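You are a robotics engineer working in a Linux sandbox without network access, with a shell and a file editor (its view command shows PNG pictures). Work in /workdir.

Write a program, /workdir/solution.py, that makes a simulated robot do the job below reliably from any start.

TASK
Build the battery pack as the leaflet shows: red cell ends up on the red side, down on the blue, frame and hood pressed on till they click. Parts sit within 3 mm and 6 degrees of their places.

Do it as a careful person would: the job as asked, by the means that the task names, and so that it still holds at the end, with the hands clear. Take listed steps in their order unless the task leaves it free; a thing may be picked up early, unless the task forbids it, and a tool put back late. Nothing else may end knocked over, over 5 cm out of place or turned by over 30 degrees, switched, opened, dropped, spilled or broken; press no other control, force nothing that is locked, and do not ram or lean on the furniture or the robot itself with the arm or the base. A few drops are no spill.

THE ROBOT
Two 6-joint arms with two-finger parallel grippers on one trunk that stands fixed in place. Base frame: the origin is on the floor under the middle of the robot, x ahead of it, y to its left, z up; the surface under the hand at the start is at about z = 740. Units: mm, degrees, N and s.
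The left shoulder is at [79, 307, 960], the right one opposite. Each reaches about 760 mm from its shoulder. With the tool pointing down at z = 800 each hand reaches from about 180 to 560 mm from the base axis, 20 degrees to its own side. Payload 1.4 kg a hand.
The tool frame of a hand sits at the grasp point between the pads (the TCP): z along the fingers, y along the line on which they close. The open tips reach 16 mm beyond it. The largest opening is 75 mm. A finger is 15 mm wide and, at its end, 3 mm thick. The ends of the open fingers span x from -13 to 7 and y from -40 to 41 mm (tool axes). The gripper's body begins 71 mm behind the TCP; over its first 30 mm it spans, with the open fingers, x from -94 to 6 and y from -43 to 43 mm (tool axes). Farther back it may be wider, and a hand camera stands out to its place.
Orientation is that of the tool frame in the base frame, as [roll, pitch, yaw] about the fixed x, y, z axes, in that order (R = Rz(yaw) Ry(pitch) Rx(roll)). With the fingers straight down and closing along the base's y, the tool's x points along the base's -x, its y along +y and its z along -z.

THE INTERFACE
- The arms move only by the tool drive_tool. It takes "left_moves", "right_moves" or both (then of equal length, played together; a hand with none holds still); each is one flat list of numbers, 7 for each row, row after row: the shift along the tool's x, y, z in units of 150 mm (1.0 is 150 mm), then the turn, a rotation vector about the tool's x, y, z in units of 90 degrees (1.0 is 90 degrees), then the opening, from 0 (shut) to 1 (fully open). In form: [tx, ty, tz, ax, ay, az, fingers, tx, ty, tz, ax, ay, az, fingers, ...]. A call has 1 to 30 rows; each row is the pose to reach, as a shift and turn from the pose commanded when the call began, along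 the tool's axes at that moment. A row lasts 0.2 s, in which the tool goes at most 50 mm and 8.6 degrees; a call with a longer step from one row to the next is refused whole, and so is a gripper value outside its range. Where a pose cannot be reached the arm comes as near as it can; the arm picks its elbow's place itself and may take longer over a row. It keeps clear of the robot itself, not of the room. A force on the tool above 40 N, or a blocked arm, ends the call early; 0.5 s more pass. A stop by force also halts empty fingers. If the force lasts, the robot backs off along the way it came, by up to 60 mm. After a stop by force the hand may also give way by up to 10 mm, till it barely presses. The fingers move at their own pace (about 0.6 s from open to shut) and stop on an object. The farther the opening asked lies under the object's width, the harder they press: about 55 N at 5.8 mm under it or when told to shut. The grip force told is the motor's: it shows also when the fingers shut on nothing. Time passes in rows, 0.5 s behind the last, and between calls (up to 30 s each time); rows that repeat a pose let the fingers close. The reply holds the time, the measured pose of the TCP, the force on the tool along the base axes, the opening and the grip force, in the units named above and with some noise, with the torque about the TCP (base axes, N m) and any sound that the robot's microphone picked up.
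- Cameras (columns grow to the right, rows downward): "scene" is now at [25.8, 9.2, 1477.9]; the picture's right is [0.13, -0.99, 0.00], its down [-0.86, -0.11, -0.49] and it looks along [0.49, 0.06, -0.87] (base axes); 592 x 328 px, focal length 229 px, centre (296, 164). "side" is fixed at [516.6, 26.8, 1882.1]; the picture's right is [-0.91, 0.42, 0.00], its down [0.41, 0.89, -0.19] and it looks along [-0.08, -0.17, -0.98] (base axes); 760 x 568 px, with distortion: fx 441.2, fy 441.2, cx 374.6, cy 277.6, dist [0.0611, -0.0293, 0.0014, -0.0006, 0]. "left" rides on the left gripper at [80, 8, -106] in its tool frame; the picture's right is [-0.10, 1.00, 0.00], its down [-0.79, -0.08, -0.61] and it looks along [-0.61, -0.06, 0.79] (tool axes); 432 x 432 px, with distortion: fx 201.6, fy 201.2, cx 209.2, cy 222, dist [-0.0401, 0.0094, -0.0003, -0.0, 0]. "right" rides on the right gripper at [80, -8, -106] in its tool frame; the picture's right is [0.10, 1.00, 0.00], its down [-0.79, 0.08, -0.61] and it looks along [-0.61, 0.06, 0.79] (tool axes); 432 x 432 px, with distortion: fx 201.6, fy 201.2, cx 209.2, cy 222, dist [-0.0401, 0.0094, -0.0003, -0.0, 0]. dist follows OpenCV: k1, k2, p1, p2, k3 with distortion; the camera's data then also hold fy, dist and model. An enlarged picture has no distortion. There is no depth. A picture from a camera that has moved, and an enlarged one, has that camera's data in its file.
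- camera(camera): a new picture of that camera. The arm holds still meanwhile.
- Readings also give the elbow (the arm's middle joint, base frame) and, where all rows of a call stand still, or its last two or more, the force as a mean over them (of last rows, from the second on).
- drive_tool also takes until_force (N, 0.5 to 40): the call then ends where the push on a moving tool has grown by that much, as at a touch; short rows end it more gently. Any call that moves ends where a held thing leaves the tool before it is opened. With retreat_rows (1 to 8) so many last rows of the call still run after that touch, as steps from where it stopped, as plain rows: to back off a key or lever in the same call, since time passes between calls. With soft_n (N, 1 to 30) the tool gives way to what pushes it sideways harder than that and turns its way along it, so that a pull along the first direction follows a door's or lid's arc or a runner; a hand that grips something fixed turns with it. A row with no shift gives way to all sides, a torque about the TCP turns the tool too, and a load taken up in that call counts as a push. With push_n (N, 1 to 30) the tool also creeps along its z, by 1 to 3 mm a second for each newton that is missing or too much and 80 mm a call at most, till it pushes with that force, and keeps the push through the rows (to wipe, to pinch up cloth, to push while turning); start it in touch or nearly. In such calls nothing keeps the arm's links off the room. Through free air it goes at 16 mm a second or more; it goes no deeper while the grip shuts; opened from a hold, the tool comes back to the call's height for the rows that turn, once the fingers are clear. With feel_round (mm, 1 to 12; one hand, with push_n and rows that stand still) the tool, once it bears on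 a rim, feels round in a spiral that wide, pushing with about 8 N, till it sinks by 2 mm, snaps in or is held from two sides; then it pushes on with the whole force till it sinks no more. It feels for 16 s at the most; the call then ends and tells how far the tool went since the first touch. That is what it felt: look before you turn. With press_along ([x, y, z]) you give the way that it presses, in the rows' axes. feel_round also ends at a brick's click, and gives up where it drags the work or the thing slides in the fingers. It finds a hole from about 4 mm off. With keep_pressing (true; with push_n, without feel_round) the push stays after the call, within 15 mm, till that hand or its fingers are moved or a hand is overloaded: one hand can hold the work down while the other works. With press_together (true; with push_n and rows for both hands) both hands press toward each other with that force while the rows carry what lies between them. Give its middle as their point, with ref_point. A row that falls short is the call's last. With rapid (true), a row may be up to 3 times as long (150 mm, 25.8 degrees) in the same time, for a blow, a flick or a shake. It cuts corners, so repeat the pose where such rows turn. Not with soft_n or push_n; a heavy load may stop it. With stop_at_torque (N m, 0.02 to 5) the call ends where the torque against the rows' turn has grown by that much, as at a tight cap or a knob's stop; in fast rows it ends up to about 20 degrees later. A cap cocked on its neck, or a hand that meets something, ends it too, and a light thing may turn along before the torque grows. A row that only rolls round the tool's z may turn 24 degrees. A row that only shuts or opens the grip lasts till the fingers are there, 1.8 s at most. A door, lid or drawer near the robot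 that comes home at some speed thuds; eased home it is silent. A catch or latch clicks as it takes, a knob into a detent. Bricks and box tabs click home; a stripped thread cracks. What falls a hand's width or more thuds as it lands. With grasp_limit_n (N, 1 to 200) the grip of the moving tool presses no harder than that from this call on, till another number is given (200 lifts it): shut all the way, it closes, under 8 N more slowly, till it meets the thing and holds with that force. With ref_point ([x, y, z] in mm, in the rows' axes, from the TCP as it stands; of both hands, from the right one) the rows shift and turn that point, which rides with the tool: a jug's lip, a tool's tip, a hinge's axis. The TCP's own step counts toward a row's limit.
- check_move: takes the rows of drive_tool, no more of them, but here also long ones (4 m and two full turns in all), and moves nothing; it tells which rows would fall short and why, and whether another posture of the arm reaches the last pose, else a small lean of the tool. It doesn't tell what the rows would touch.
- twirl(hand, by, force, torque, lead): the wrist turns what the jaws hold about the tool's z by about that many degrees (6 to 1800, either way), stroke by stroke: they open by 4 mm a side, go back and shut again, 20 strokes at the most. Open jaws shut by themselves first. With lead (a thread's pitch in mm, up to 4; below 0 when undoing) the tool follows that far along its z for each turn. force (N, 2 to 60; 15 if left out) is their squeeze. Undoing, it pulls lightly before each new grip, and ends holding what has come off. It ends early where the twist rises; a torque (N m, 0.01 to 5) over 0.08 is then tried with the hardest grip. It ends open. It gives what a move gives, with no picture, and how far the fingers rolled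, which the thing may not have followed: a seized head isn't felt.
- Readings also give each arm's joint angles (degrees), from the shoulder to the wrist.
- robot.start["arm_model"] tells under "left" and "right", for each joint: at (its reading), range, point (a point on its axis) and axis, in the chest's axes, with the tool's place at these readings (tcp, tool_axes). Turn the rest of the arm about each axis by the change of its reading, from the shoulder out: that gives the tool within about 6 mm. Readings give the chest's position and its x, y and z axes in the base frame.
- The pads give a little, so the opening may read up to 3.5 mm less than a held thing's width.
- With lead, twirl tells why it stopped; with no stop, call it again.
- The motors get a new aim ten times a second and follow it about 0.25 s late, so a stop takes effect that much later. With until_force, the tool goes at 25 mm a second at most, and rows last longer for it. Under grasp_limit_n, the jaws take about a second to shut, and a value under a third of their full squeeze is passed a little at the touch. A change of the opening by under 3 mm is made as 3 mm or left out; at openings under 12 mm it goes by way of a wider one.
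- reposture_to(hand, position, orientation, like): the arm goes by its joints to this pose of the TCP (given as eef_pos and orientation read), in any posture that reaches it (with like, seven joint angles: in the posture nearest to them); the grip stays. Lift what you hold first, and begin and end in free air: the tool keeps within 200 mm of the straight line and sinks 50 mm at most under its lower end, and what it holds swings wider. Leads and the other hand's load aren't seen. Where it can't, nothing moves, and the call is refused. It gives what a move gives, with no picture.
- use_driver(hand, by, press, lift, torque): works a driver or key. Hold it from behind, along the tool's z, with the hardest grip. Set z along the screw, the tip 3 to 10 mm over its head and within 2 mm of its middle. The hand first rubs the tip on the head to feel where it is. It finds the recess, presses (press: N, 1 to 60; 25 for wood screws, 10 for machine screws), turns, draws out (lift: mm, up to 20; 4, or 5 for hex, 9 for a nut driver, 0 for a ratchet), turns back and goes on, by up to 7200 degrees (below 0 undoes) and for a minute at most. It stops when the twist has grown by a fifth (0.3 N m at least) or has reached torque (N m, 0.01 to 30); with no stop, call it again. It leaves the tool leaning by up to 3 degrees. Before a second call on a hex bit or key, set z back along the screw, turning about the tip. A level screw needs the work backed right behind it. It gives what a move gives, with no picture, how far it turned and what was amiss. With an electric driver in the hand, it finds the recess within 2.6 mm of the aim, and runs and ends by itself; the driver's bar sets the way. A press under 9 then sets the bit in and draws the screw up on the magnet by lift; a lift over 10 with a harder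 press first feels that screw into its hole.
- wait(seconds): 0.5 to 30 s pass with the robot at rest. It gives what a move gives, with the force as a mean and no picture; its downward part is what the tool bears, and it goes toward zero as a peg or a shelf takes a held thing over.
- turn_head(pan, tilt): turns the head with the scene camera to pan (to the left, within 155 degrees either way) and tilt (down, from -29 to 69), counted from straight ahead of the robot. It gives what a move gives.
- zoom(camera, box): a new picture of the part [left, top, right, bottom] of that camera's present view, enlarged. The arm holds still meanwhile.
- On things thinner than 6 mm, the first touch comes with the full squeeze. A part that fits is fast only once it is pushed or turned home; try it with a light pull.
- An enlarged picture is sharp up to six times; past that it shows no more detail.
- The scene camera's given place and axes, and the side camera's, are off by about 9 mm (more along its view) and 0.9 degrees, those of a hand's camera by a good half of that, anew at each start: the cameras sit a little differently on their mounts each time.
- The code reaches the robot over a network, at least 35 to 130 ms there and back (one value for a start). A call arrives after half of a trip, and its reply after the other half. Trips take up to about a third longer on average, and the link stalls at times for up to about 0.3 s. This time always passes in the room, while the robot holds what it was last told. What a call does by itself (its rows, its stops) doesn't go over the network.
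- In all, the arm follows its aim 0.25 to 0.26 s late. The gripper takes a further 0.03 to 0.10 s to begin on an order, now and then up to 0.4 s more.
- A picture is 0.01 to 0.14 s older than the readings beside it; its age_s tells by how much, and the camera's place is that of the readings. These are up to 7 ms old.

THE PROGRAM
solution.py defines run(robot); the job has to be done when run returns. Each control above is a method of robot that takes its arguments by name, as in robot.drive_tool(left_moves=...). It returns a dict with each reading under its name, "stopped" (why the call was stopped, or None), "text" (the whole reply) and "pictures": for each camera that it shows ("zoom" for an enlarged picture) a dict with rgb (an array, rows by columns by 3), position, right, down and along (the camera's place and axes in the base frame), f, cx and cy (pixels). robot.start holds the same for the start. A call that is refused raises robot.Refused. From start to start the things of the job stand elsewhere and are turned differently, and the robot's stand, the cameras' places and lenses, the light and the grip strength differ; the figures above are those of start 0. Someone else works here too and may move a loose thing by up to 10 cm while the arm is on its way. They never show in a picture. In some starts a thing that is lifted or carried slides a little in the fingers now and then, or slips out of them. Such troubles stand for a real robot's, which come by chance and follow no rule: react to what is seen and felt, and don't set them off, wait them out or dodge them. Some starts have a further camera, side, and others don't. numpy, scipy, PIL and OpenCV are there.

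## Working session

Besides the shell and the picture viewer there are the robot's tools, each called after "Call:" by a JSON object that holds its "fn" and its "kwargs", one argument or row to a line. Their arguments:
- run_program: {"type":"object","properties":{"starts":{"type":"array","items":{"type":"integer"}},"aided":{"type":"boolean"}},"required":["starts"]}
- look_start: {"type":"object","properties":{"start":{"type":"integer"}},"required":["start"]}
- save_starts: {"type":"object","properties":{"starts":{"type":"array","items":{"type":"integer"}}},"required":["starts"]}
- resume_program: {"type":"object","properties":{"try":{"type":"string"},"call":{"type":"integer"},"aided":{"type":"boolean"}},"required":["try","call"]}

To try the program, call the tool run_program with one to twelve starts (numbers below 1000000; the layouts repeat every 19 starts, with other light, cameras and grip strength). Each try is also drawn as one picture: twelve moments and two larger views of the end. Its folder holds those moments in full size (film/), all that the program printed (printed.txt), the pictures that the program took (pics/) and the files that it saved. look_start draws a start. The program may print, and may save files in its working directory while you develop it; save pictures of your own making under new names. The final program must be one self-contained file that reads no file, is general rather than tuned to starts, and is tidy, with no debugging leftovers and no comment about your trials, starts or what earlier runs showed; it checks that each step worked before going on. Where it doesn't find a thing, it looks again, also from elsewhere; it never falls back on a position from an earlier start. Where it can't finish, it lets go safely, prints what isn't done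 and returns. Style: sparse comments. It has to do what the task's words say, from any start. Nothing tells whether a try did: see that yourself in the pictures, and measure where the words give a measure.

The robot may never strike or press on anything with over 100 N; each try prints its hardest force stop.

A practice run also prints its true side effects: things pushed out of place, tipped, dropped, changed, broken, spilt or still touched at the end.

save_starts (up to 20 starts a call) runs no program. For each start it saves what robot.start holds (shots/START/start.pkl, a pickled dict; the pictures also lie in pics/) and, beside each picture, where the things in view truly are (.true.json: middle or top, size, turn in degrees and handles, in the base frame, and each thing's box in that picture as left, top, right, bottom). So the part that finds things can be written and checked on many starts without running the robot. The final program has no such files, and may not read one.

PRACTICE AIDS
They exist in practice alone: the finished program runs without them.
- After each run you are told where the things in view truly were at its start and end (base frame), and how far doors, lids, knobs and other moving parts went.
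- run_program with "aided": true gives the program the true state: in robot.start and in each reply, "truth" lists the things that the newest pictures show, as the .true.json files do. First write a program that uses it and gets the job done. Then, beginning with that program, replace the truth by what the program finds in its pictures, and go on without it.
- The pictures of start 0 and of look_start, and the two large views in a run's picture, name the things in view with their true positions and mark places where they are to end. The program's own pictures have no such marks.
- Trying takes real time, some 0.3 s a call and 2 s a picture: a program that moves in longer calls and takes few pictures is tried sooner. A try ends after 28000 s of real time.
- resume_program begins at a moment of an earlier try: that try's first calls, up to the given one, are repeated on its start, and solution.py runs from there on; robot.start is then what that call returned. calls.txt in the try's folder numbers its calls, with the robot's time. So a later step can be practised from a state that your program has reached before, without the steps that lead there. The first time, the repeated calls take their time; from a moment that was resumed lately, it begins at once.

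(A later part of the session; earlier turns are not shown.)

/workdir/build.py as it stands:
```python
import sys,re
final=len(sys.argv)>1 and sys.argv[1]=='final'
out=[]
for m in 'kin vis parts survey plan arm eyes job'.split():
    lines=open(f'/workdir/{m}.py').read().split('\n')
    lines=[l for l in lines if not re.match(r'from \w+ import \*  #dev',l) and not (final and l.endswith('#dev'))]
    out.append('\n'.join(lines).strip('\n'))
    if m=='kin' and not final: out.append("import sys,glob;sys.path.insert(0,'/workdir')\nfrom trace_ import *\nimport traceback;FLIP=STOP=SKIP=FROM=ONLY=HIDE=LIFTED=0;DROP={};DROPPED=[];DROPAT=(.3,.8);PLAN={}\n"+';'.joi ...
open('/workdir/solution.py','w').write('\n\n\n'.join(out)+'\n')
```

```bash
cd /workdir; ls; wc -l *.py
```

```text
__pycache__
arm.py
bb.py
bd.py
bs.py
build.py
c255.py
cal.py
cal2.py
cal3.py
cov.py
d.py
dbg.py
dev.py
dh.py
dirm.py
dist.py
dr.py
e1.py
e2.py
e3.py
e_.py
ed.py
eyes.py
f141.py
gd.py
gd2.py
gd3.py
hc.py
hd.py
hh.py
hi.py
hl.py
hl2.py
hm.py
hq.py
hs.py
hs2.py
job.py
js.py
js_a.txt
js_b.txt
kin.py
lag2.py
lag3.py
lagd.py
lay.py
lg
lint.py
mem.py
mg.py
mont.py
o271.py
off.py
old
parts.py
pics
pl.py
plan.py
pm.py
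qd.py
runs
shots
sm.py
sm2.py
solution.py
sreg.list
sreg.py
sregc.py
start0
stress.py
stt.py
survey.py
sv.py
syn.py
syn1.py
syn_a.txt
syn_b.txt
t11.py
t12.py
tb.py
tc.py
tcl.py
tf.py
th.py
th2.py
thd.py
tl.py
tl2.py
tl3.py
tl_a.txt
tl_b.txt
tp.py
tq.py
tq2.py
tq_a.txt
tq_b.txt
tr.py
tr2.py
trace_.py
ts.py
tt.py
tt2.py
tw.py
vis.py
walls.pkl
wl.py
wq.py
x1.py
x2.py
x3.py
x4.py
x5.py
x6.py
xb.sh
xbegin.py
run 066: 4/12 OOM-killed in first survey (4GB sandbox, 12 parallel) -> lowering peak memory
survey peak 718 -> 245 MB (View.around crops, float16 maps); mem.py measures; sreg.py regression
run 067 = dev (old/v067) 240-251
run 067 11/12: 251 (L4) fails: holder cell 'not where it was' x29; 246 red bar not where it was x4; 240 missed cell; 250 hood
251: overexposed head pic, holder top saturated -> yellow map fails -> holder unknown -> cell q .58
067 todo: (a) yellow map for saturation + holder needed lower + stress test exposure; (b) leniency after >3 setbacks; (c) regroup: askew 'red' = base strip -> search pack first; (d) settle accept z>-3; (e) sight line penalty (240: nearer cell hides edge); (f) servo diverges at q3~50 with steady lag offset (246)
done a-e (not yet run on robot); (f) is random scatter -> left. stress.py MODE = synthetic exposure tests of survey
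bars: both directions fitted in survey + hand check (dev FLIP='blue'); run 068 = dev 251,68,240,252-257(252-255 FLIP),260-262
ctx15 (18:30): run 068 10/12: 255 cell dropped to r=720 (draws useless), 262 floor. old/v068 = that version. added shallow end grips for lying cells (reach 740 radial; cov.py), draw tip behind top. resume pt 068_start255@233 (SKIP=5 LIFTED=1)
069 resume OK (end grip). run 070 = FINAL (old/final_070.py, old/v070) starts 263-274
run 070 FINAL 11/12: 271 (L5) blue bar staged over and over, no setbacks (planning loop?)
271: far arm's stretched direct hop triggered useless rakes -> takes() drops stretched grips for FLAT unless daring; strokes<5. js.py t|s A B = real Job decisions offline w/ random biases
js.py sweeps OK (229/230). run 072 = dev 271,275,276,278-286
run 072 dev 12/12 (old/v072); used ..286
   234 arm.py
    14 bb.py
    10 bd.py
    18 bs.py
     9 build.py
     2 c255.py
    28 cal.py
    15 cal2.py
    14 cal3.py
    14 cov.py
     8 d.py
     5 dbg.py
    29 dev.py
    17 dh.py
    13 dirm.py
    16 dist.py
    14 dr.py
   264 e1.py
   133 e2.py
    47 e3.py
   113 e_.py
     7 ed.py
   362 eyes.py
    34 f141.py
    26 gd.py
    19 gd2.py
    27 gd3.py
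    26 hc.py
    10 hd.py
    13 hh.py
    18 hi.py
     6 hl.py
    10 hl2.py
    15 hm.py
    17 hq.py
    20 hs.py
    19 hs2.py
   481 job.py
    54 js.py
   123 kin.py
    13 lag2.py
    24 lag3.py
     8 lagd.py
    10 lay.py
    24 lint.py
    14 mem.py
    21 mg.py
    12 mont.py
    10 o271.py
    26 off.py
   230 parts.py
     9 pl.py
   493 plan.py
    14 pm.py
     7 qd.py
    18 sm.py
    14 sm2.py
  2415 solution.py
    10 sreg.py
    11 sregc.py
    23 stress.py
    18 stt.py
   208 survey.py
    12 sv.py
    62 syn.py
    14 syn1.py
    10 t11.py
     5 t12.py
    18 tb.py
    15 tc.py
    30 tcl.py
    22 tf.py
    18 th.py
    13 th2.py
    13 thd.py
    12 tl.py
    13 tl2.py
    15 tl3.py
    36 tp.py
    21 tq.py
    24 tq2.py
    18 tr.py
    18 tr2.py
    23 trace_.py
    11 ts.py
    24 tt.py
    32 tt2.py
    15 tw.py
   280 vis.py
    12 wl.py
    11 wq.py
    14 x1.py
    26 x2.py
    22 x3.py
    12 x4.py
    19 x5.py
    51 x6.py
    14 xbegin.py
  6891 total
```

```bash
cd /workdir; python3 build.py final; python3 lint.py; cp solution.py old/final_073.py; wc -l solution.py; grep -n "#" solution.py | head -60
```

```text
attrs never read set()
dev words []
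2339 solution.py
15:STIFFNESS = np.array([80, 80, 80, 10, 10, 10]) * 1000 * DEG ** 2  # N mm for a degree squared
405:# Part frames: x across, y along, z up from the underside. The pack's frame lies on the bench, blue side at +x.
618:        self.rough = T  # where the head camera saw it; None once a hand camera has
648:        out[ok] = np.clip(part * gain, coarse[ok] * ramp(part, 240, 252), 255)  # a part may be overexposed by itself
671:    # kind, way of resting, colour, height of that colour, size, turns to try, least score, colours if not the shape's
840:# Heights of a part's underside over the bench: clear of the pack, meeting its guides, let go.
846:# Where a fingertip may bear on a part to draw it along, and how far it draws.
1332:PLAY = np.array([.3, .5, .5, .6, .35, .3])  # degrees by which a joint trails its command
1556:# What the filter estimates: each arm's bias, the places of the base and of a loose thing, and the seat of a part in the fingers.
1778:        if thing.kind in BARS and rough is not None:  # from afar, the stud may have been seen at the wrong end
1861:            noise += np.diag([1, .3, 3, .5, .5, 2.5]) ** 2  # its walls' inner edges show through
1901:# Where the fingertips press on a part: height over its underside, and their opening.
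1994:            return  # at full stretch the arm sways: the stroke has to be planned anew
2284:        # From afar, a hood on the pack seems to lie behind it, and the pack's red side looks like a bar that leans on it.
```

Call:
{"fn": "run_program", "kwargs": {
  "starts": [287,288,289,290,291,292,293,294,295,297,298,299]
}}

```text
start 287: the program ran to its end; ended at 906 s after 502 calls; force stops 0; side effects: none; picture: runs/073_start287/film.png
truly, at the start (base frame, mm): green pack cell middle [457.0, 298.0, 775.0], turned -2.0 degrees; green pack cell middle [441.0, 24.0, 775.0], turned 162.0 degrees; green pack cell middle [647.0, 108.0, 775.0], turned -110.0 degrees; green pack cell middle [485.0, 140.0, 779.0], turned -90.0 degrees; green pack cell middle [435.0, 190.0, 779.0], turned -90.0 degrees; green pack cell middle [485.0, 240.0, 779.0], turned -90.0 degrees; red bus bar middle [444.0, -323.0, 754.0], turned -161.0 degrees; blue bus bar middle [453.0, -153.0, 754.0], turned 105.0 degrees; green circuit board middle [355.0, -200.0, 749.0], turned 82.0 degrees; white spacer frame middle [495.0, -516.0, 749.0], turned 145.0 degrees; clear pack hood middle [224.0, -263.0, 773.0], turned 104.0 degrees; thing middle [521.0, 515.0, 778.0], turned -90.0 degrees; yellow cell holder middle [460.0, 190.0, 751.0], turned -90.0 degrees; pack base middle [580.0, -90.0, 781.0], turned -90.0 degrees; thing middle [627.0, 515.0, 778.0], turned -90.0 degrees; thing middle [521.0, 725.0, 778.0], turned -90.0 degrees
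truly, at the end (base frame, mm): green pack cell middle [567.0, -64.0, 789.0], turned -39.0 degrees; green pack cell middle [567.0, -90.0, 789.0], turned 143.0 degrees; green pack cell middle [567.0, -116.0, 789.0], turned -129.0 degrees; green pack cell middle [593.0, -90.0, 789.0], turned -124.0 degrees; green pack cell middle [593.0, -116.0, 789.0], turned -123.0 degrees; green pack cell middle [593.0, -64.0, 789.0], turned -126.0 degrees; red bus bar middle [566.0, -90.0, 838.0], turned -90.0 degrees; blue bus bar middle [592.0, -90.0, 838.0], turned -90.0 degrees; green circuit board middle [578.0, -90.0, 842.0], turned -90.0 degrees; white spacer frame middle [580.0, -90.0, 822.0], turned -90.0 degrees; clear pack hood middle [580.0, -90.0, 824.0], turned 89.0 degrees
The pack is built.

start 288: the program ran to its end; ended at 765 s after 449 calls; force stops 0; side effects: none; picture: runs/073_start288/film.png
truly, at the start (base frame, mm): green pack cell middle [499.0, 214.0, 775.0], turned 6.0 degrees; green pack cell middle [372.0, -6.0, 775.0], turned -160.0 degrees; green pack cell middle [476.0, -236.0, 775.0], turned -111.0 degrees; green pack cell middle [592.0, 28.0, 779.0], turned -115.0 degrees; green pack cell middle [568.0, 95.0, 779.0], turned -115.0 degrees; green pack cell middle [634.0, 119.0, 779.0], turned -115.0 degrees; red bus bar middle [412.0, -177.0, 754.0], turned -172.0 degrees; blue bus bar middle [553.0, -192.0, 754.0], turned -72.0 degrees; green circuit board middle [499.0, -58.0, 749.0], turned -93.0 degrees; white spacer frame middle [509.0, -333.0, 749.0], turned -179.0 degrees; clear pack hood middle [475.0, -476.0, 773.0], turned 87.0 degrees; thing middle [571.0, 465.0, 778.0], turned -90.0 degrees; pack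 base middle [630.0, -140.0, 781.0], turned -90.0 degrees; thing middle [571.0, 675.0, 778.0], turned -90.0 degrees; yellow cell holder middle [590.0, 84.0, 751.0], turned -115.0 degrees; thing middle [677.0, 465.0, 778.0], turned -90.0 degrees
truly, at the end (base frame, mm): green pack cell middle [618.0, -114.0, 789.0], turned -26.0 degrees; green pack cell middle [617.0, -140.0, 789.0], turned 179.0 degrees; green pack cell middle [617.0, -166.0, 789.0], turned -112.0 degrees; green pack cell middle [643.0, -140.0, 789.0], turned -124.0 degrees; green pack cell middle [643.0, -166.0, 789.0], turned -147.0 degrees; green pack cell middle [644.0, -114.0, 789.0], turned -135.0 degrees; red bus bar middle [617.0, -139.0, 838.0], turned -91.0 degrees; blue bus bar middle [644.0, -140.0, 838.0], turned -90.0 degrees; green circuit board middle [630.0, -140.0, 842.0], turned -90.0 degrees; white spacer frame middle [630.0, -140.0, 822.0], turned -90.0 degrees; clear pack hood middle [630.0, -140.0, 824.0], turned 90.0 degrees
The pack is built.

start 289: the program ran to its end; ended at 1071 s after 570 calls; force stops 0; side effects: none; picture: runs/073_start289/film.png
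truly, at the start (base frame, mm): green pack cell middle [529.0, 118.0, 775.0], turned -177.0 degrees; green pack cell middle [580.0, 427.0, 775.0], turned 128.0 degrees; green pack cell middle [412.0, 242.0, 775.0], turned 25.0 degrees; green pack cell middle [558.0, 258.0, 779.0], turned -98.0 degrees; green pack cell middle [515.0, 315.0, 779.0], turned -98.0 degrees; green pack cell middle [572.0, 357.0, 779.0], turned -98.0 degrees; red bus bar middle [674.0, -107.0, 754.0], turned 80.0 degrees; blue bus bar middle [335.0, -341.0, 754.0], turned 143.0 degrees; green circuit board middle [502.0, 27.0, 749.0], turned 95.0 degrees; white spacer frame middle [399.0, 108.0, 749.0], turned 55.0 degrees; clear pack hood middle [784.0, -212.0, 773.0], turned -161.0 degrees; yellow cell holder middle [540.0, 311.0, 751.0], turned -98.0 degrees; thing middle [571.0, 665.0, 778.0], turned -90.0 degrees; pack base middle [630.0, 60.0, 781.0], turned -90.0 degrees
truly, at the end (base frame, mm): green pack cell middle [617.0, 60.0, 789.0], turned -176.0 degrees; green pack cell middle [617.0, 34.0, 789.0], turned 89.0 degrees; green pack cell middle [617.0, 86.0, 789.0], turned 15.0 degrees; green pack cell middle [643.0, 86.0, 789.0], turned -106.0 degrees; green pack cell middle [642.0, 60.0, 789.0], turned -124.0 degrees; green pack cell middle [642.0, 34.0, 789.0], turned -124.0 degrees; red bus bar middle [617.0, 60.0, 838.0], turned -90.0 degrees; blue bus bar middle [643.0, 60.0, 838.0], turned -90.0 degrees; green circuit board middle [631.0, 60.0, 842.0], turned -91.0 degrees; white spacer frame middle [629.0, 60.0, 822.0], turned 90.0 degrees; clear pack hood middle [629.0, 60.0, 824.0], turned 89.0 degrees
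The pack is built.

start 290: the program ran to its end; ended at 943 s after 532 calls; force stops 0; side effects: none; picture: runs/073_start290/film.png
truly, at the start (base frame, mm): green pack cell middle [463.0, 456.0, 775.0], turned 21.0 degrees; green pack cell middle [570.0, 77.0, 775.0], turned -16.0 degrees; green pack cell middle [488.0, 143.0, 775.0], turned 130.0 degrees; green pack cell middle [597.0, 266.0, 779.0], turned -103.0 degrees; green pack cell middle [560.0, 326.0, 779.0], turned -103.0 degrees; green pack cell middle [620.0, 364.0, 779.0], turned -103.0 degrees; red bus bar middle [656.0, -124.0, 754.0], turned 67.0 degrees; blue bus bar middle [531.0, -228.0, 754.0], turned -130.0 degrees; green circuit board middle [420.0, 47.0, 749.0], turned -117.0 degrees; white spacer frame middle [445.0, -90.0, 749.0], turned -160.0 degrees; clear pack hood middle [372.0, -341.0, 773.0], turned -20.0 degrees; thing middle [619.0, -545.0, 779.0], turned -90.0 degrees; yellow cell holder middle [584.0, 320.0, 751.0], turned -103.0 degrees
truly, at the end (base frame, mm): green pack cell middle [667.0, 86.0, 789.0], turned -12.0 degrees; green pack cell middle [666.0, 60.0, 789.0], turned -28.0 degrees; green pack cell middle [666.0, 34.0, 789.0], turned 131.0 degrees; green pack cell middle [692.0, 86.0, 789.0], turned -123.0 degrees; green pack cell middle [693.0, 60.0, 789.0], turned -124.0 degrees; green pack cell middle [693.0, 34.0, 789.0], turned -147.0 degrees; red bus bar middle [667.0, 60.0, 838.0], turned -89.0 degrees; blue bus bar middle [693.0, 60.0, 838.0], turned -89.0 degrees; green circuit board middle [680.0, 60.0, 842.0], turned -90.0 degrees; white spacer frame middle [680.0, 60.0, 822.0], turned -90.0 degrees; clear pack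 hood middle [680.0, 60.0, 824.0], turned 91.0 degrees
The pack is built.

start 291: the program ran to its end; ended at 925 s after 512 calls; force stops 0; side effects: none; picture: runs/073_start291/film.png
truly, at the start (base frame, mm): green pack cell middle [573.0, 174.0, 775.0], turned 70.0 degrees; green pack cell middle [441.0, 166.0, 775.0], turned 174.0 degrees; green pack cell middle [390.0, 401.0, 775.0], turned -165.0 degrees; green pack cell middle [544.0, 307.0, 779.0], turned -102.0 degrees; green pack cell middle [506.0, 366.0, 779.0], turned -102.0 degrees; green pack cell middle [565.0, 405.0, 779.0], turned -102.0 degrees; red bus bar middle [464.0, 36.0, 754.0], turned -171.0 degrees; blue bus bar middle [348.0, -388.0, 754.0], turned -91.0 degrees; green circuit board middle [630.0, -273.0, 749.0], turned -55.0 degrees; white spacer frame middle [507.0, -224.0, 749.0], turned 141.0 degrees; clear pack hood middle [759.0, -329.0, 773.0], turned 21.0 degrees; thing middle [569.0, -545.0, 779.0], turned -90.0 degrees; yellow cell holder middle [530.0, 361.0, 751.0], turned -102.0 degrees; thing middle [571.0, 665.0, 778.0], turned -90.0 degrees
truly, at the end (base frame, mm): green pack cell middle [617.0, 60.0, 789.0], turned 71.0 degrees; green pack cell middle [616.0, 34.0, 789.0], turned 164.0 degrees; green pack cell middle [616.0, 86.0, 789.0], turned 155.0 degrees; green pack cell middle [643.0, 60.0, 789.0], turned -131.0 degrees; green pack cell middle [643.0, 34.0, 789.0], turned -132.0 degrees; green pack cell middle [642.0, 86.0, 789.0], turned -123.0 degrees; red bus bar middle [616.0, 60.0, 838.0], turned -90.0 degrees; blue bus bar middle [643.0, 60.0, 838.0], turned -90.0 degrees; green circuit board middle [630.0, 61.0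, 842.0], turned -89.0 degrees; white spacer frame middle [629.0, 60.0, 822.0], turned 90.0 degrees; clear pack hood middle [629.0, 60.0, 824.0], turned 90.0 degrees
Setback: the left arm was stopped
The pack is built.

start 292: the program ran to its end; ended at 910 s after 513 calls; force stops 0; side effects: none; picture: runs/073_start292/film.png
truly, at the start (base frame, mm): green pack cell middle [486.0, 36.0, 775.0], turned 20.0 degrees; green pack cell middle [431.0, 24.0, 775.0], turned 10.0 degrees; green pack cell middle [564.0, 316.0, 775.0], turned 80.0 degrees; green pack cell middle [623.0, 168.0, 779.0], turned -58.0 degrees; green pack cell middle [554.0, 183.0, 779.0], turned -58.0 degrees; green pack cell middle [570.0, 252.0, 779.0], turned -58.0 degrees; red bus bar middle [519.0, -330.0, 754.0], turned 56.0 degrees; blue bus bar middle [433.0, -454.0, 754.0], turned 179.0 degrees; green circuit board middle [471.0, -101.0, 749.0], turned -126.0 degrees; white spacer frame middle [572.0, -203.0, 749.0], turned -5.0 degrees; clear pack hood middle [777.0, -327.0, 773.0], turned 22.0 degrees; thing middle [571.0, 565.0, 778.0], turned -90.0 degrees; thing middle [569.0, -645.0, 779.0], turned -90.0 degrees
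truly, at the end (base frame, mm): green pack cell middle [616.0, -14.0, 789.0], turned 11.0 degrees; green pack cell middle [617.0, -66.0, 789.0], turned -11.0 degrees; green pack cell middle [616.0, -40.0, 789.0], turned 58.0 degrees; green pack cell middle [642.0, -66.0, 789.0], turned -79.0 degrees; green pack cell middle [642.0, -40.0, 789.0], turned -78.0 degrees; green pack cell middle [643.0, -14.0, 789.0], turned -99.0 degrees; red bus bar middle [616.0, -40.0, 838.0], turned -90.0 degrees; blue bus bar middle [642.0, -40.0, 838.0], turned -90.0 degrees; green circuit board middle [628.0, -40.0, 842.0], turned -90.0 degrees; white spacer frame middle [629.0, -40.0, 822.0], turned 90.0 degrees; clear pack hood middle [629.0, -40.0, 824.0], turned 90.0 degrees
The pack is built.

start 293: the program ran to its end; ended at 1060 s after 612 calls; force stops 0; side effects: none; picture: runs/073_start293/film.png
truly, at the start (base frame, mm): green pack cell middle [706.0, 105.0, 775.0], turned 11.0 degrees; green pack cell middle [619.0, 76.0, 775.0], turned -162.0 degrees; green pack cell middle [495.0, 59.0, 775.0], turned -165.0 degrees; green pack cell middle [572.0, 216.0, 779.0], turned -68.0 degrees; green pack cell middle [507.0, 243.0, 779.0], turned -68.0 degrees; green pack cell middle [535.0, 308.0, 779.0], turned -68.0 degrees; red bus bar middle [561.0, -386.0, 754.0], turned 90.0 degrees; blue bus bar middle [473.0, -495.0, 754.0], turned -119.0 degrees; green circuit board middle [429.0, -223.0, 749.0], turned 83.0 degrees; white spacer frame middle [511.0, -97.0, 749.0], turned -17.0 degrees; clear pack hood middle [675.0, -334.0, 773.0], turned -152.0 degrees; yellow cell holder middle [530.0, 253.0, 751.0], turned -68.0 degrees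; thing middle [621.0, 565.0, 778.0], turned -90.0 degrees
truly, at the end (base frame, mm): green pack cell middle [667.0, -14.0, 789.0], turned -11.0 degrees; green pack cell middle [667.0, -66.0, 789.0], turned -172.0 degrees; green pack cell middle [666.0, -40.0, 789.0], turned 174.0 degrees; green pack cell middle [693.0, -66.0, 789.0], turned -79.0 degrees; green pack cell middle [693.0, -40.0, 789.0], turned -101.0 degrees; green pack cell middle [692.0, -15.0, 789.0], turned -100.0 degrees; red bus bar middle [666.0, -40.0, 838.0], turned -89.0 degrees; blue bus bar middle [692.0, -40.0, 838.0], turned -90.0 degrees; green circuit board middle [679.0, -39.0, 842.0], turned -90.0 degrees; white spacer frame middle [679.0, -40.0, 822.0], turned -90.0 degrees; clear pack hood middle [679.0, -40.0, 824.0], turned 90.0 degrees
The pack is built.

start 294: the program ran to its end; ended at 859 s after 477 calls; force stops 0; side effects: none; picture: runs/073_start294/film.png
truly, at the start (base frame, mm): green pack cell middle [554.0, 284.0, 775.0], turned 102.0 degrees; green pack cell middle [416.0, 232.0, 775.0], turned -115.0 degrees; green pack cell middle [469.0, 256.0, 775.0], turned 156.0 degrees; green pack cell middle [493.0, 349.0, 779.0], turned -92.0 degrees; green pack cell middle [445.0, 401.0, 779.0], turned -92.0 degrees; green pack cell middle [496.0, 449.0, 779.0], turned -92.0 degrees; red bus bar middle [321.0, -124.0, 754.0], turned -107.0 degrees; blue bus bar middle [497.0, -40.0, 754.0], turned -93.0 degrees; green circuit board middle [485.0, 139.0, 749.0], turned -84.0 degrees; white spacer frame middle [354.0, 146.0, 749.0], turned 36.0 degrees; clear pack hood middle [728.0, -62.0, 773.0], turned -97.0 degrees; yellow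 cell holder middle [470.0, 400.0, 751.0], turned -92.0 degrees; pack base middle [630.0, 160.0, 781.0], turned -90.0 degrees
truly, at the end (base frame, mm): green pack cell middle [617.0, 160.0, 789.0], turned 93.0 degrees; green pack cell middle [617.0, 134.0, 789.0], turned -124.0 degrees; green pack cell middle [617.0, 186.0, 789.0], turned 155.0 degrees; green pack cell middle [643.0, 134.0, 789.0], turned -132.0 degrees; green pack cell middle [643.0, 187.0, 789.0], turned -111.0 degrees; green pack cell middle [643.0, 161.0, 789.0], turned -121.0 degrees; red bus bar middle [617.0, 161.0, 838.0], turned -91.0 degrees; blue bus bar middle [643.0, 161.0, 838.0], turned -90.0 degrees; green circuit board middle [630.0, 161.0, 842.0], turned -90.0 degrees; white spacer frame middle [630.0, 160.0, 822.0], turned 90.0 degrees; clear pack hood middle [630.0, 160.0, 824.0], turned 89.0 degrees
The pack is built.

start 295: the program ran to its end; ended at 946 s after 534 calls; force stops 0; side effects: none; picture: runs/073_start295/film.png
truly, at the start (base frame, mm): green pack cell middle [582.0, 251.0, 775.0], turned -121.0 degrees; green pack cell middle [750.0, 132.0, 775.0], turned -93.0 degrees; green pack cell middle [451.0, 7.0, 775.0], turned 155.0 degrees; green pack cell middle [506.0, 183.0, 779.0], turned -64.0 degrees; green pack cell middle [439.0, 206.0, 779.0], turned -64.0 degrees; green pack cell middle [462.0, 273.0, 779.0], turned -64.0 degrees; red bus bar middle [556.0, -474.0, 754.0], turned -166.0 degrees; blue bus bar middle [500.0, -395.0, 754.0], turned -14.0 degrees; green circuit board middle [559.0, -295.0, 749.0], turned -23.0 degrees; white spacer frame middle [511.0, -170.0, 749.0], turned -5.0 degrees; clear pack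 hood middle [710.0, -235.0, 773.0], turned -21.0 degrees; yellow cell holder middle [462.0, 217.0, 751.0], turned -64.0 degrees; thing middle [621.0, 565.0, 778.0], turned -90.0 degrees
truly, at the end (base frame, mm): green pack cell middle [666.0, -66.0, 789.0], turned -111.0 degrees; green pack cell middle [666.0, -14.0, 789.0], turned -114.0 degrees; green pack cell middle [666.0, -40.0, 789.0], turned 136.0 degrees; green pack cell middle [692.0, -66.0, 789.0], turned -102.0 degrees; green pack cell middle [693.0, -40.0, 789.0], turned -97.0 degrees; green pack cell middle [692.0, -14.0, 789.0], turned -95.0 degrees; red bus bar middle [666.0, -41.0, 838.0], turned -90.0 degrees; blue bus bar middle [692.0, -41.0, 838.0], turned -90.0 degrees; green circuit board middle [679.0, -41.0, 842.0], turned -90.0 degrees; white spacer frame middle [679.0, -40.0, 822.0], turned 90.0 degrees; clear pack hood middle [679.0, -40.0, 824.0], turned 90.0 degrees
The pack is built.

start 297: the program ran to its end; ended at 1114 s after 588 calls; force stops 0; side effects: none; picture: runs/073_start297/film.png
truly, at the start (base frame, mm): green pack cell middle [563.0, 60.0, 775.0], turned 19.0 degrees; green pack cell middle [483.0, -40.0, 775.0], turned 91.0 degrees; green pack cell middle [500.0, 65.0, 775.0], turned 178.0 degrees; green pack cell middle [484.0, 221.0, 779.0], turned -105.0 degrees; green pack cell middle [449.0, 282.0, 779.0], turned -105.0 degrees; green pack cell middle [510.0, 317.0, 779.0], turned -105.0 degrees; red bus bar middle [419.0, -493.0, 754.0], turned 51.0 degrees; blue bus bar middle [369.0, -95.0, 754.0], turned -14.0 degrees; green circuit board middle [398.0, -294.0, 749.0], turned 60.0 degrees; white spacer frame middle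 [552.0, -215.0, 749.0], turned 150.0 degrees; clear pack hood middle [642.0, -390.0, 773.0], turned 73.0 degrees; yellow cell holder middle [473.0, 275.0, 751.0], turned -105.0 degrees; thing middle [521.0, 565.0, 778.0], turned -90.0 degrees; pack base middle [580.0, -40.0, 781.0], turned -90.0 degrees; thing middle [627.0, 565.0, 778.0], turned -90.0 degrees
truly, at the end (base frame, mm): green pack cell middle [567.0, -40.0, 789.0], turned 20.0 degrees; green pack cell middle [567.0, -66.0, 789.0], turned 81.0 degrees; green pack cell middle [567.0, -14.0, 789.0], turned 178.0 degrees; green pack cell middle [593.0, -66.0, 789.0], turned -146.0 degrees; green pack cell middle [593.0, -14.0, 789.0], turned -134.0 degrees; green pack cell middle [593.0, -40.0, 789.0], turned -146.0 degrees; red bus bar middle [567.0, -39.0, 838.0], turned -91.0 degrees; blue bus bar middle [593.0, -39.0, 838.0], turned -91.0 degrees; green circuit board middle [581.0, -39.0, 842.0], turned -90.0 degrees; white spacer frame middle [580.0, -40.0, 822.0], turned 89.0 degrees; clear pack hood middle [580.0, -40.0, 824.0], turned 89.0 degrees
Setback: the right arm was stopped
Setback: the frame is not where it was
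The pack is built.

start 298: the program ran to its end; ended at 901 s after 526 calls; force stops 0; side effects: none; picture: runs/073_start298/film.png
truly, at the start (base frame, mm): green pack cell middle [629.0, 63.0, 775.0], turned -51.0 degrees; green pack cell middle [489.0, 49.0, 775.0], turned -92.0 degrees; green pack cell middle [595.0, 12.0, 775.0], turned 7.0 degrees; green pack cell middle [521.0, 113.0, 779.0], turned -83.0 degrees; green pack cell middle [466.0, 156.0, 779.0], turned -83.0 degrees; green pack cell middle [510.0, 212.0, 779.0], turned -83.0 degrees; red bus bar middle [507.0, -421.0, 754.0], turned 54.0 degrees; blue bus bar middle [647.0, -311.0, 754.0], turned -69.0 degrees; green circuit board middle [482.0, -96.0, 749.0], turned -117.0 degrees; white spacer frame middle [333.0, -116.0, 749.0], turned 115.0 degrees; clear pack hood middle [331.0, -307.0, 773.0], turned 85.0 degrees; thing middle [571.0, 465.0, 778.0], turned -90.0 degrees; pack base middle [630.0, -140.0, 781.0], turned -90.0 degrees; yellow cell holder middle [490.0, 159.0, 751.0], turned -83.0 degrees; thing middle [571.0, 675.0, 778.0], turned -90.0 degrees; thing middle [677.0, 465.0, 778.0], turned -90.0 degrees
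truly, at the end (base frame, mm): green pack cell middle [617.0, -114.0, 789.0], turned -59.0 degrees; green pack cell middle [617.0, -140.0, 789.0], turned -119.0 degrees; green pack cell middle [617.0, -166.0, 789.0], turned -12.0 degrees; green pack cell middle [643.0, -166.0, 789.0], turned -103.0 degrees; green pack cell middle [643.0, -140.0, 789.0], turned -124.0 degrees; green pack cell middle [643.0, -114.0, 789.0], turned -102.0 degrees; red bus bar middle [617.0, -140.0, 838.0], turned -90.0 degrees; blue bus bar middle [643.0, -140.0, 838.0], turned -90.0 degrees; green circuit board middle [629.0, -140.0, 842.0], turned -90.0 degrees; white spacer frame middle [630.0, -140.0, 822.0], turned 90.0 degrees; clear pack hood middle [630.0, -140.0, 824.0], turned 89.0 degrees
Setback: the right arm was stopped
Setback: the right arm was stopped
The pack is built.

start 299: the program ran to its end; ended at 982 s after 520 calls; force stops 0; side effects: none; picture: runs/073_start299/film.png
truly, at the start (base frame, mm): green pack cell middle [528.0, 654.0, 775.0], turned -154.0 degrees; green pack cell middle [516.0, 372.0, 775.0], turned 18.0 degrees; green pack cell middle [406.0, 261.0, 775.0], turned -151.0 degrees; green pack cell middle [428.0, 398.0, 779.0], turned -87.0 degrees; green pack cell middle [376.0, 446.0, 779.0], turned -87.0 degrees; green pack cell middle [423.0, 498.0, 779.0], turned -87.0 degrees; red bus bar middle [458.0, -92.0, 754.0], turned 68.0 degrees; blue bus bar middle [402.0, 161.0, 754.0], turned 95.0 degrees; green circuit board middle [499.0, 69.0, 749.0], turned -23.0 degrees; white spacer frame middle [538.0, -87.0, 749.0], turned -97.0 degrees; clear pack hood middle [739.0, -105.0, 773.0], turned -34.0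 degrees; yellow cell holder middle [401.0, 447.0, 751.0], turned -87.0 degrees; thing middle [569.0, -345.0, 779.0], turned -90.0 degrees; thing middle [677.0, -345.0, 779.0], turned -90.0 degrees
truly, at the end (base frame, mm): green pack cell middle [617.0, 286.0, 789.0], turned 167.0 degrees; green pack cell middle [617.0, 260.0, 789.0], turned 9.0 degrees; green pack cell middle [617.0, 234.0, 789.0], turned -153.0 degrees; green pack cell middle [643.0, 233.0, 789.0], turned -110.0 degrees; green pack cell middle [643.0, 285.0, 789.0], turned -106.0 degrees; green pack cell middle [643.0, 259.0, 789.0], turned -101.0 degrees; red bus bar middle [616.0, 259.0, 838.0], turned -90.0 degrees; blue bus bar middle [642.0, 259.0, 838.0], turned -90.0 degrees; green circuit board middle [629.0, 260.0, 842.0], turned -90.0 degrees; white spacer frame middle [630.0, 260.0, 822.0], turned -90.0 degrees; clear pack hood middle [630.0, 260.0, 824.0], turned 91.0 degrees
The pack is built.
```

View /workdir/runs/073_start297/film.png

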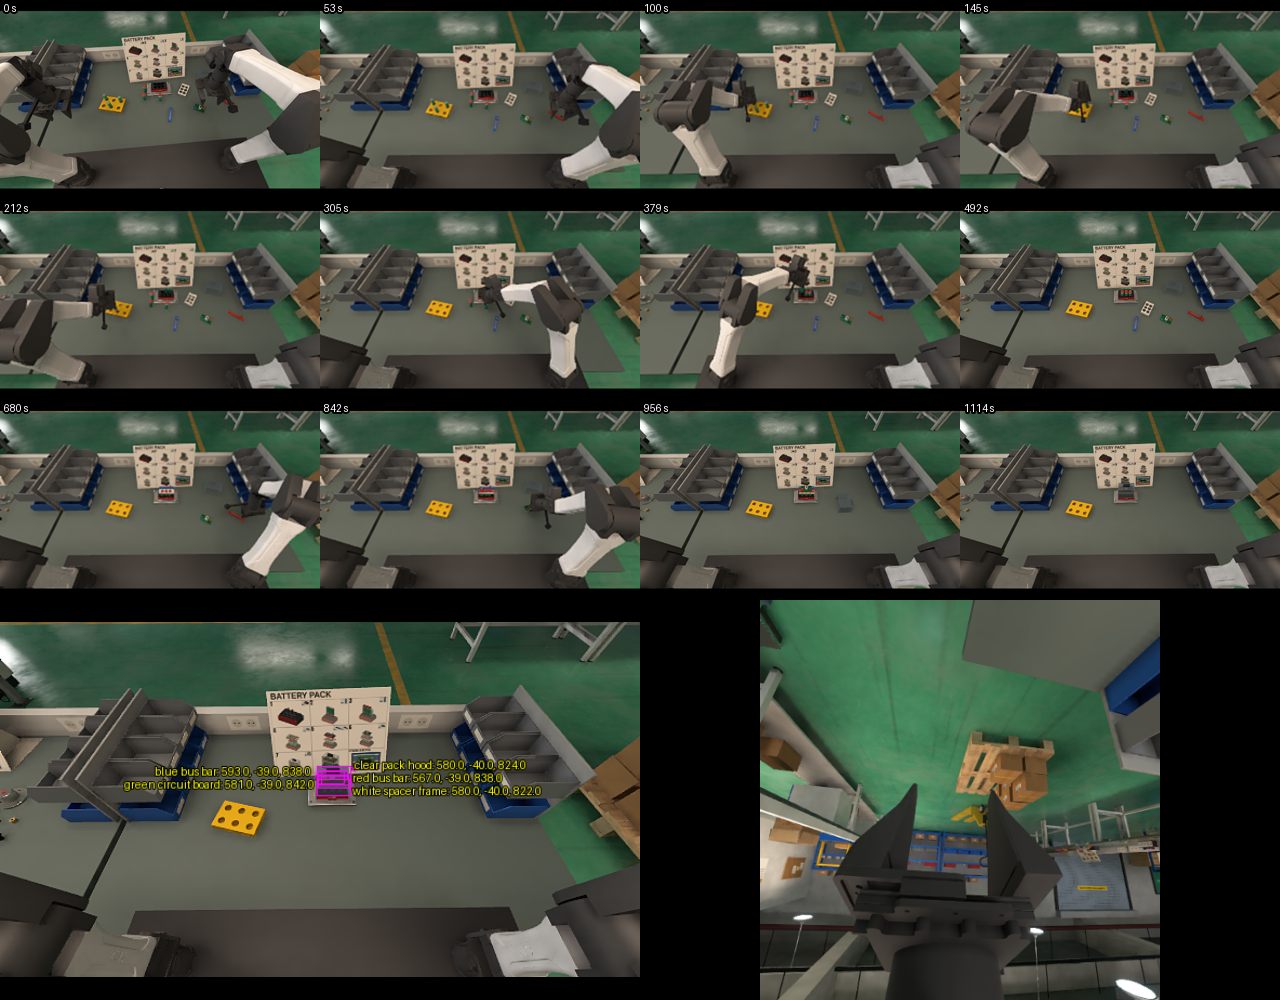

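```bash
cd /workdir; for s in 291 297 298; do echo == $s; cat runs/073_start$s/printed.txt; ls runs/073_start$s; done; head -5 runs/073_start298/calls.txt | cut -c1-300; grep -n -i "stop" runs/073_start298/calls.txt | cut -c1-200 | head -20
```

```text
== 291
Setback: the left arm was stopped
The pack is built.
calls.txt
film
film.png
pics
printed.txt
solution.py
== 297
Setback: the right arm was stopped
Setback: the frame is not where it was
The pack is built.
calls.txt
film
film.png
pics
printed.txt
solution.py
== 298
Setback: the right arm was stopped
Setback: the right arm was stopped
The pack is built.
calls.txt
film
film.png
pics
printed.txt
solution.py
1 1.5 s reposture_to
2 3.4 s reposture_to
3 4.6 s turn_head
4 4.7 s camera
5 4.7 s zoom
```

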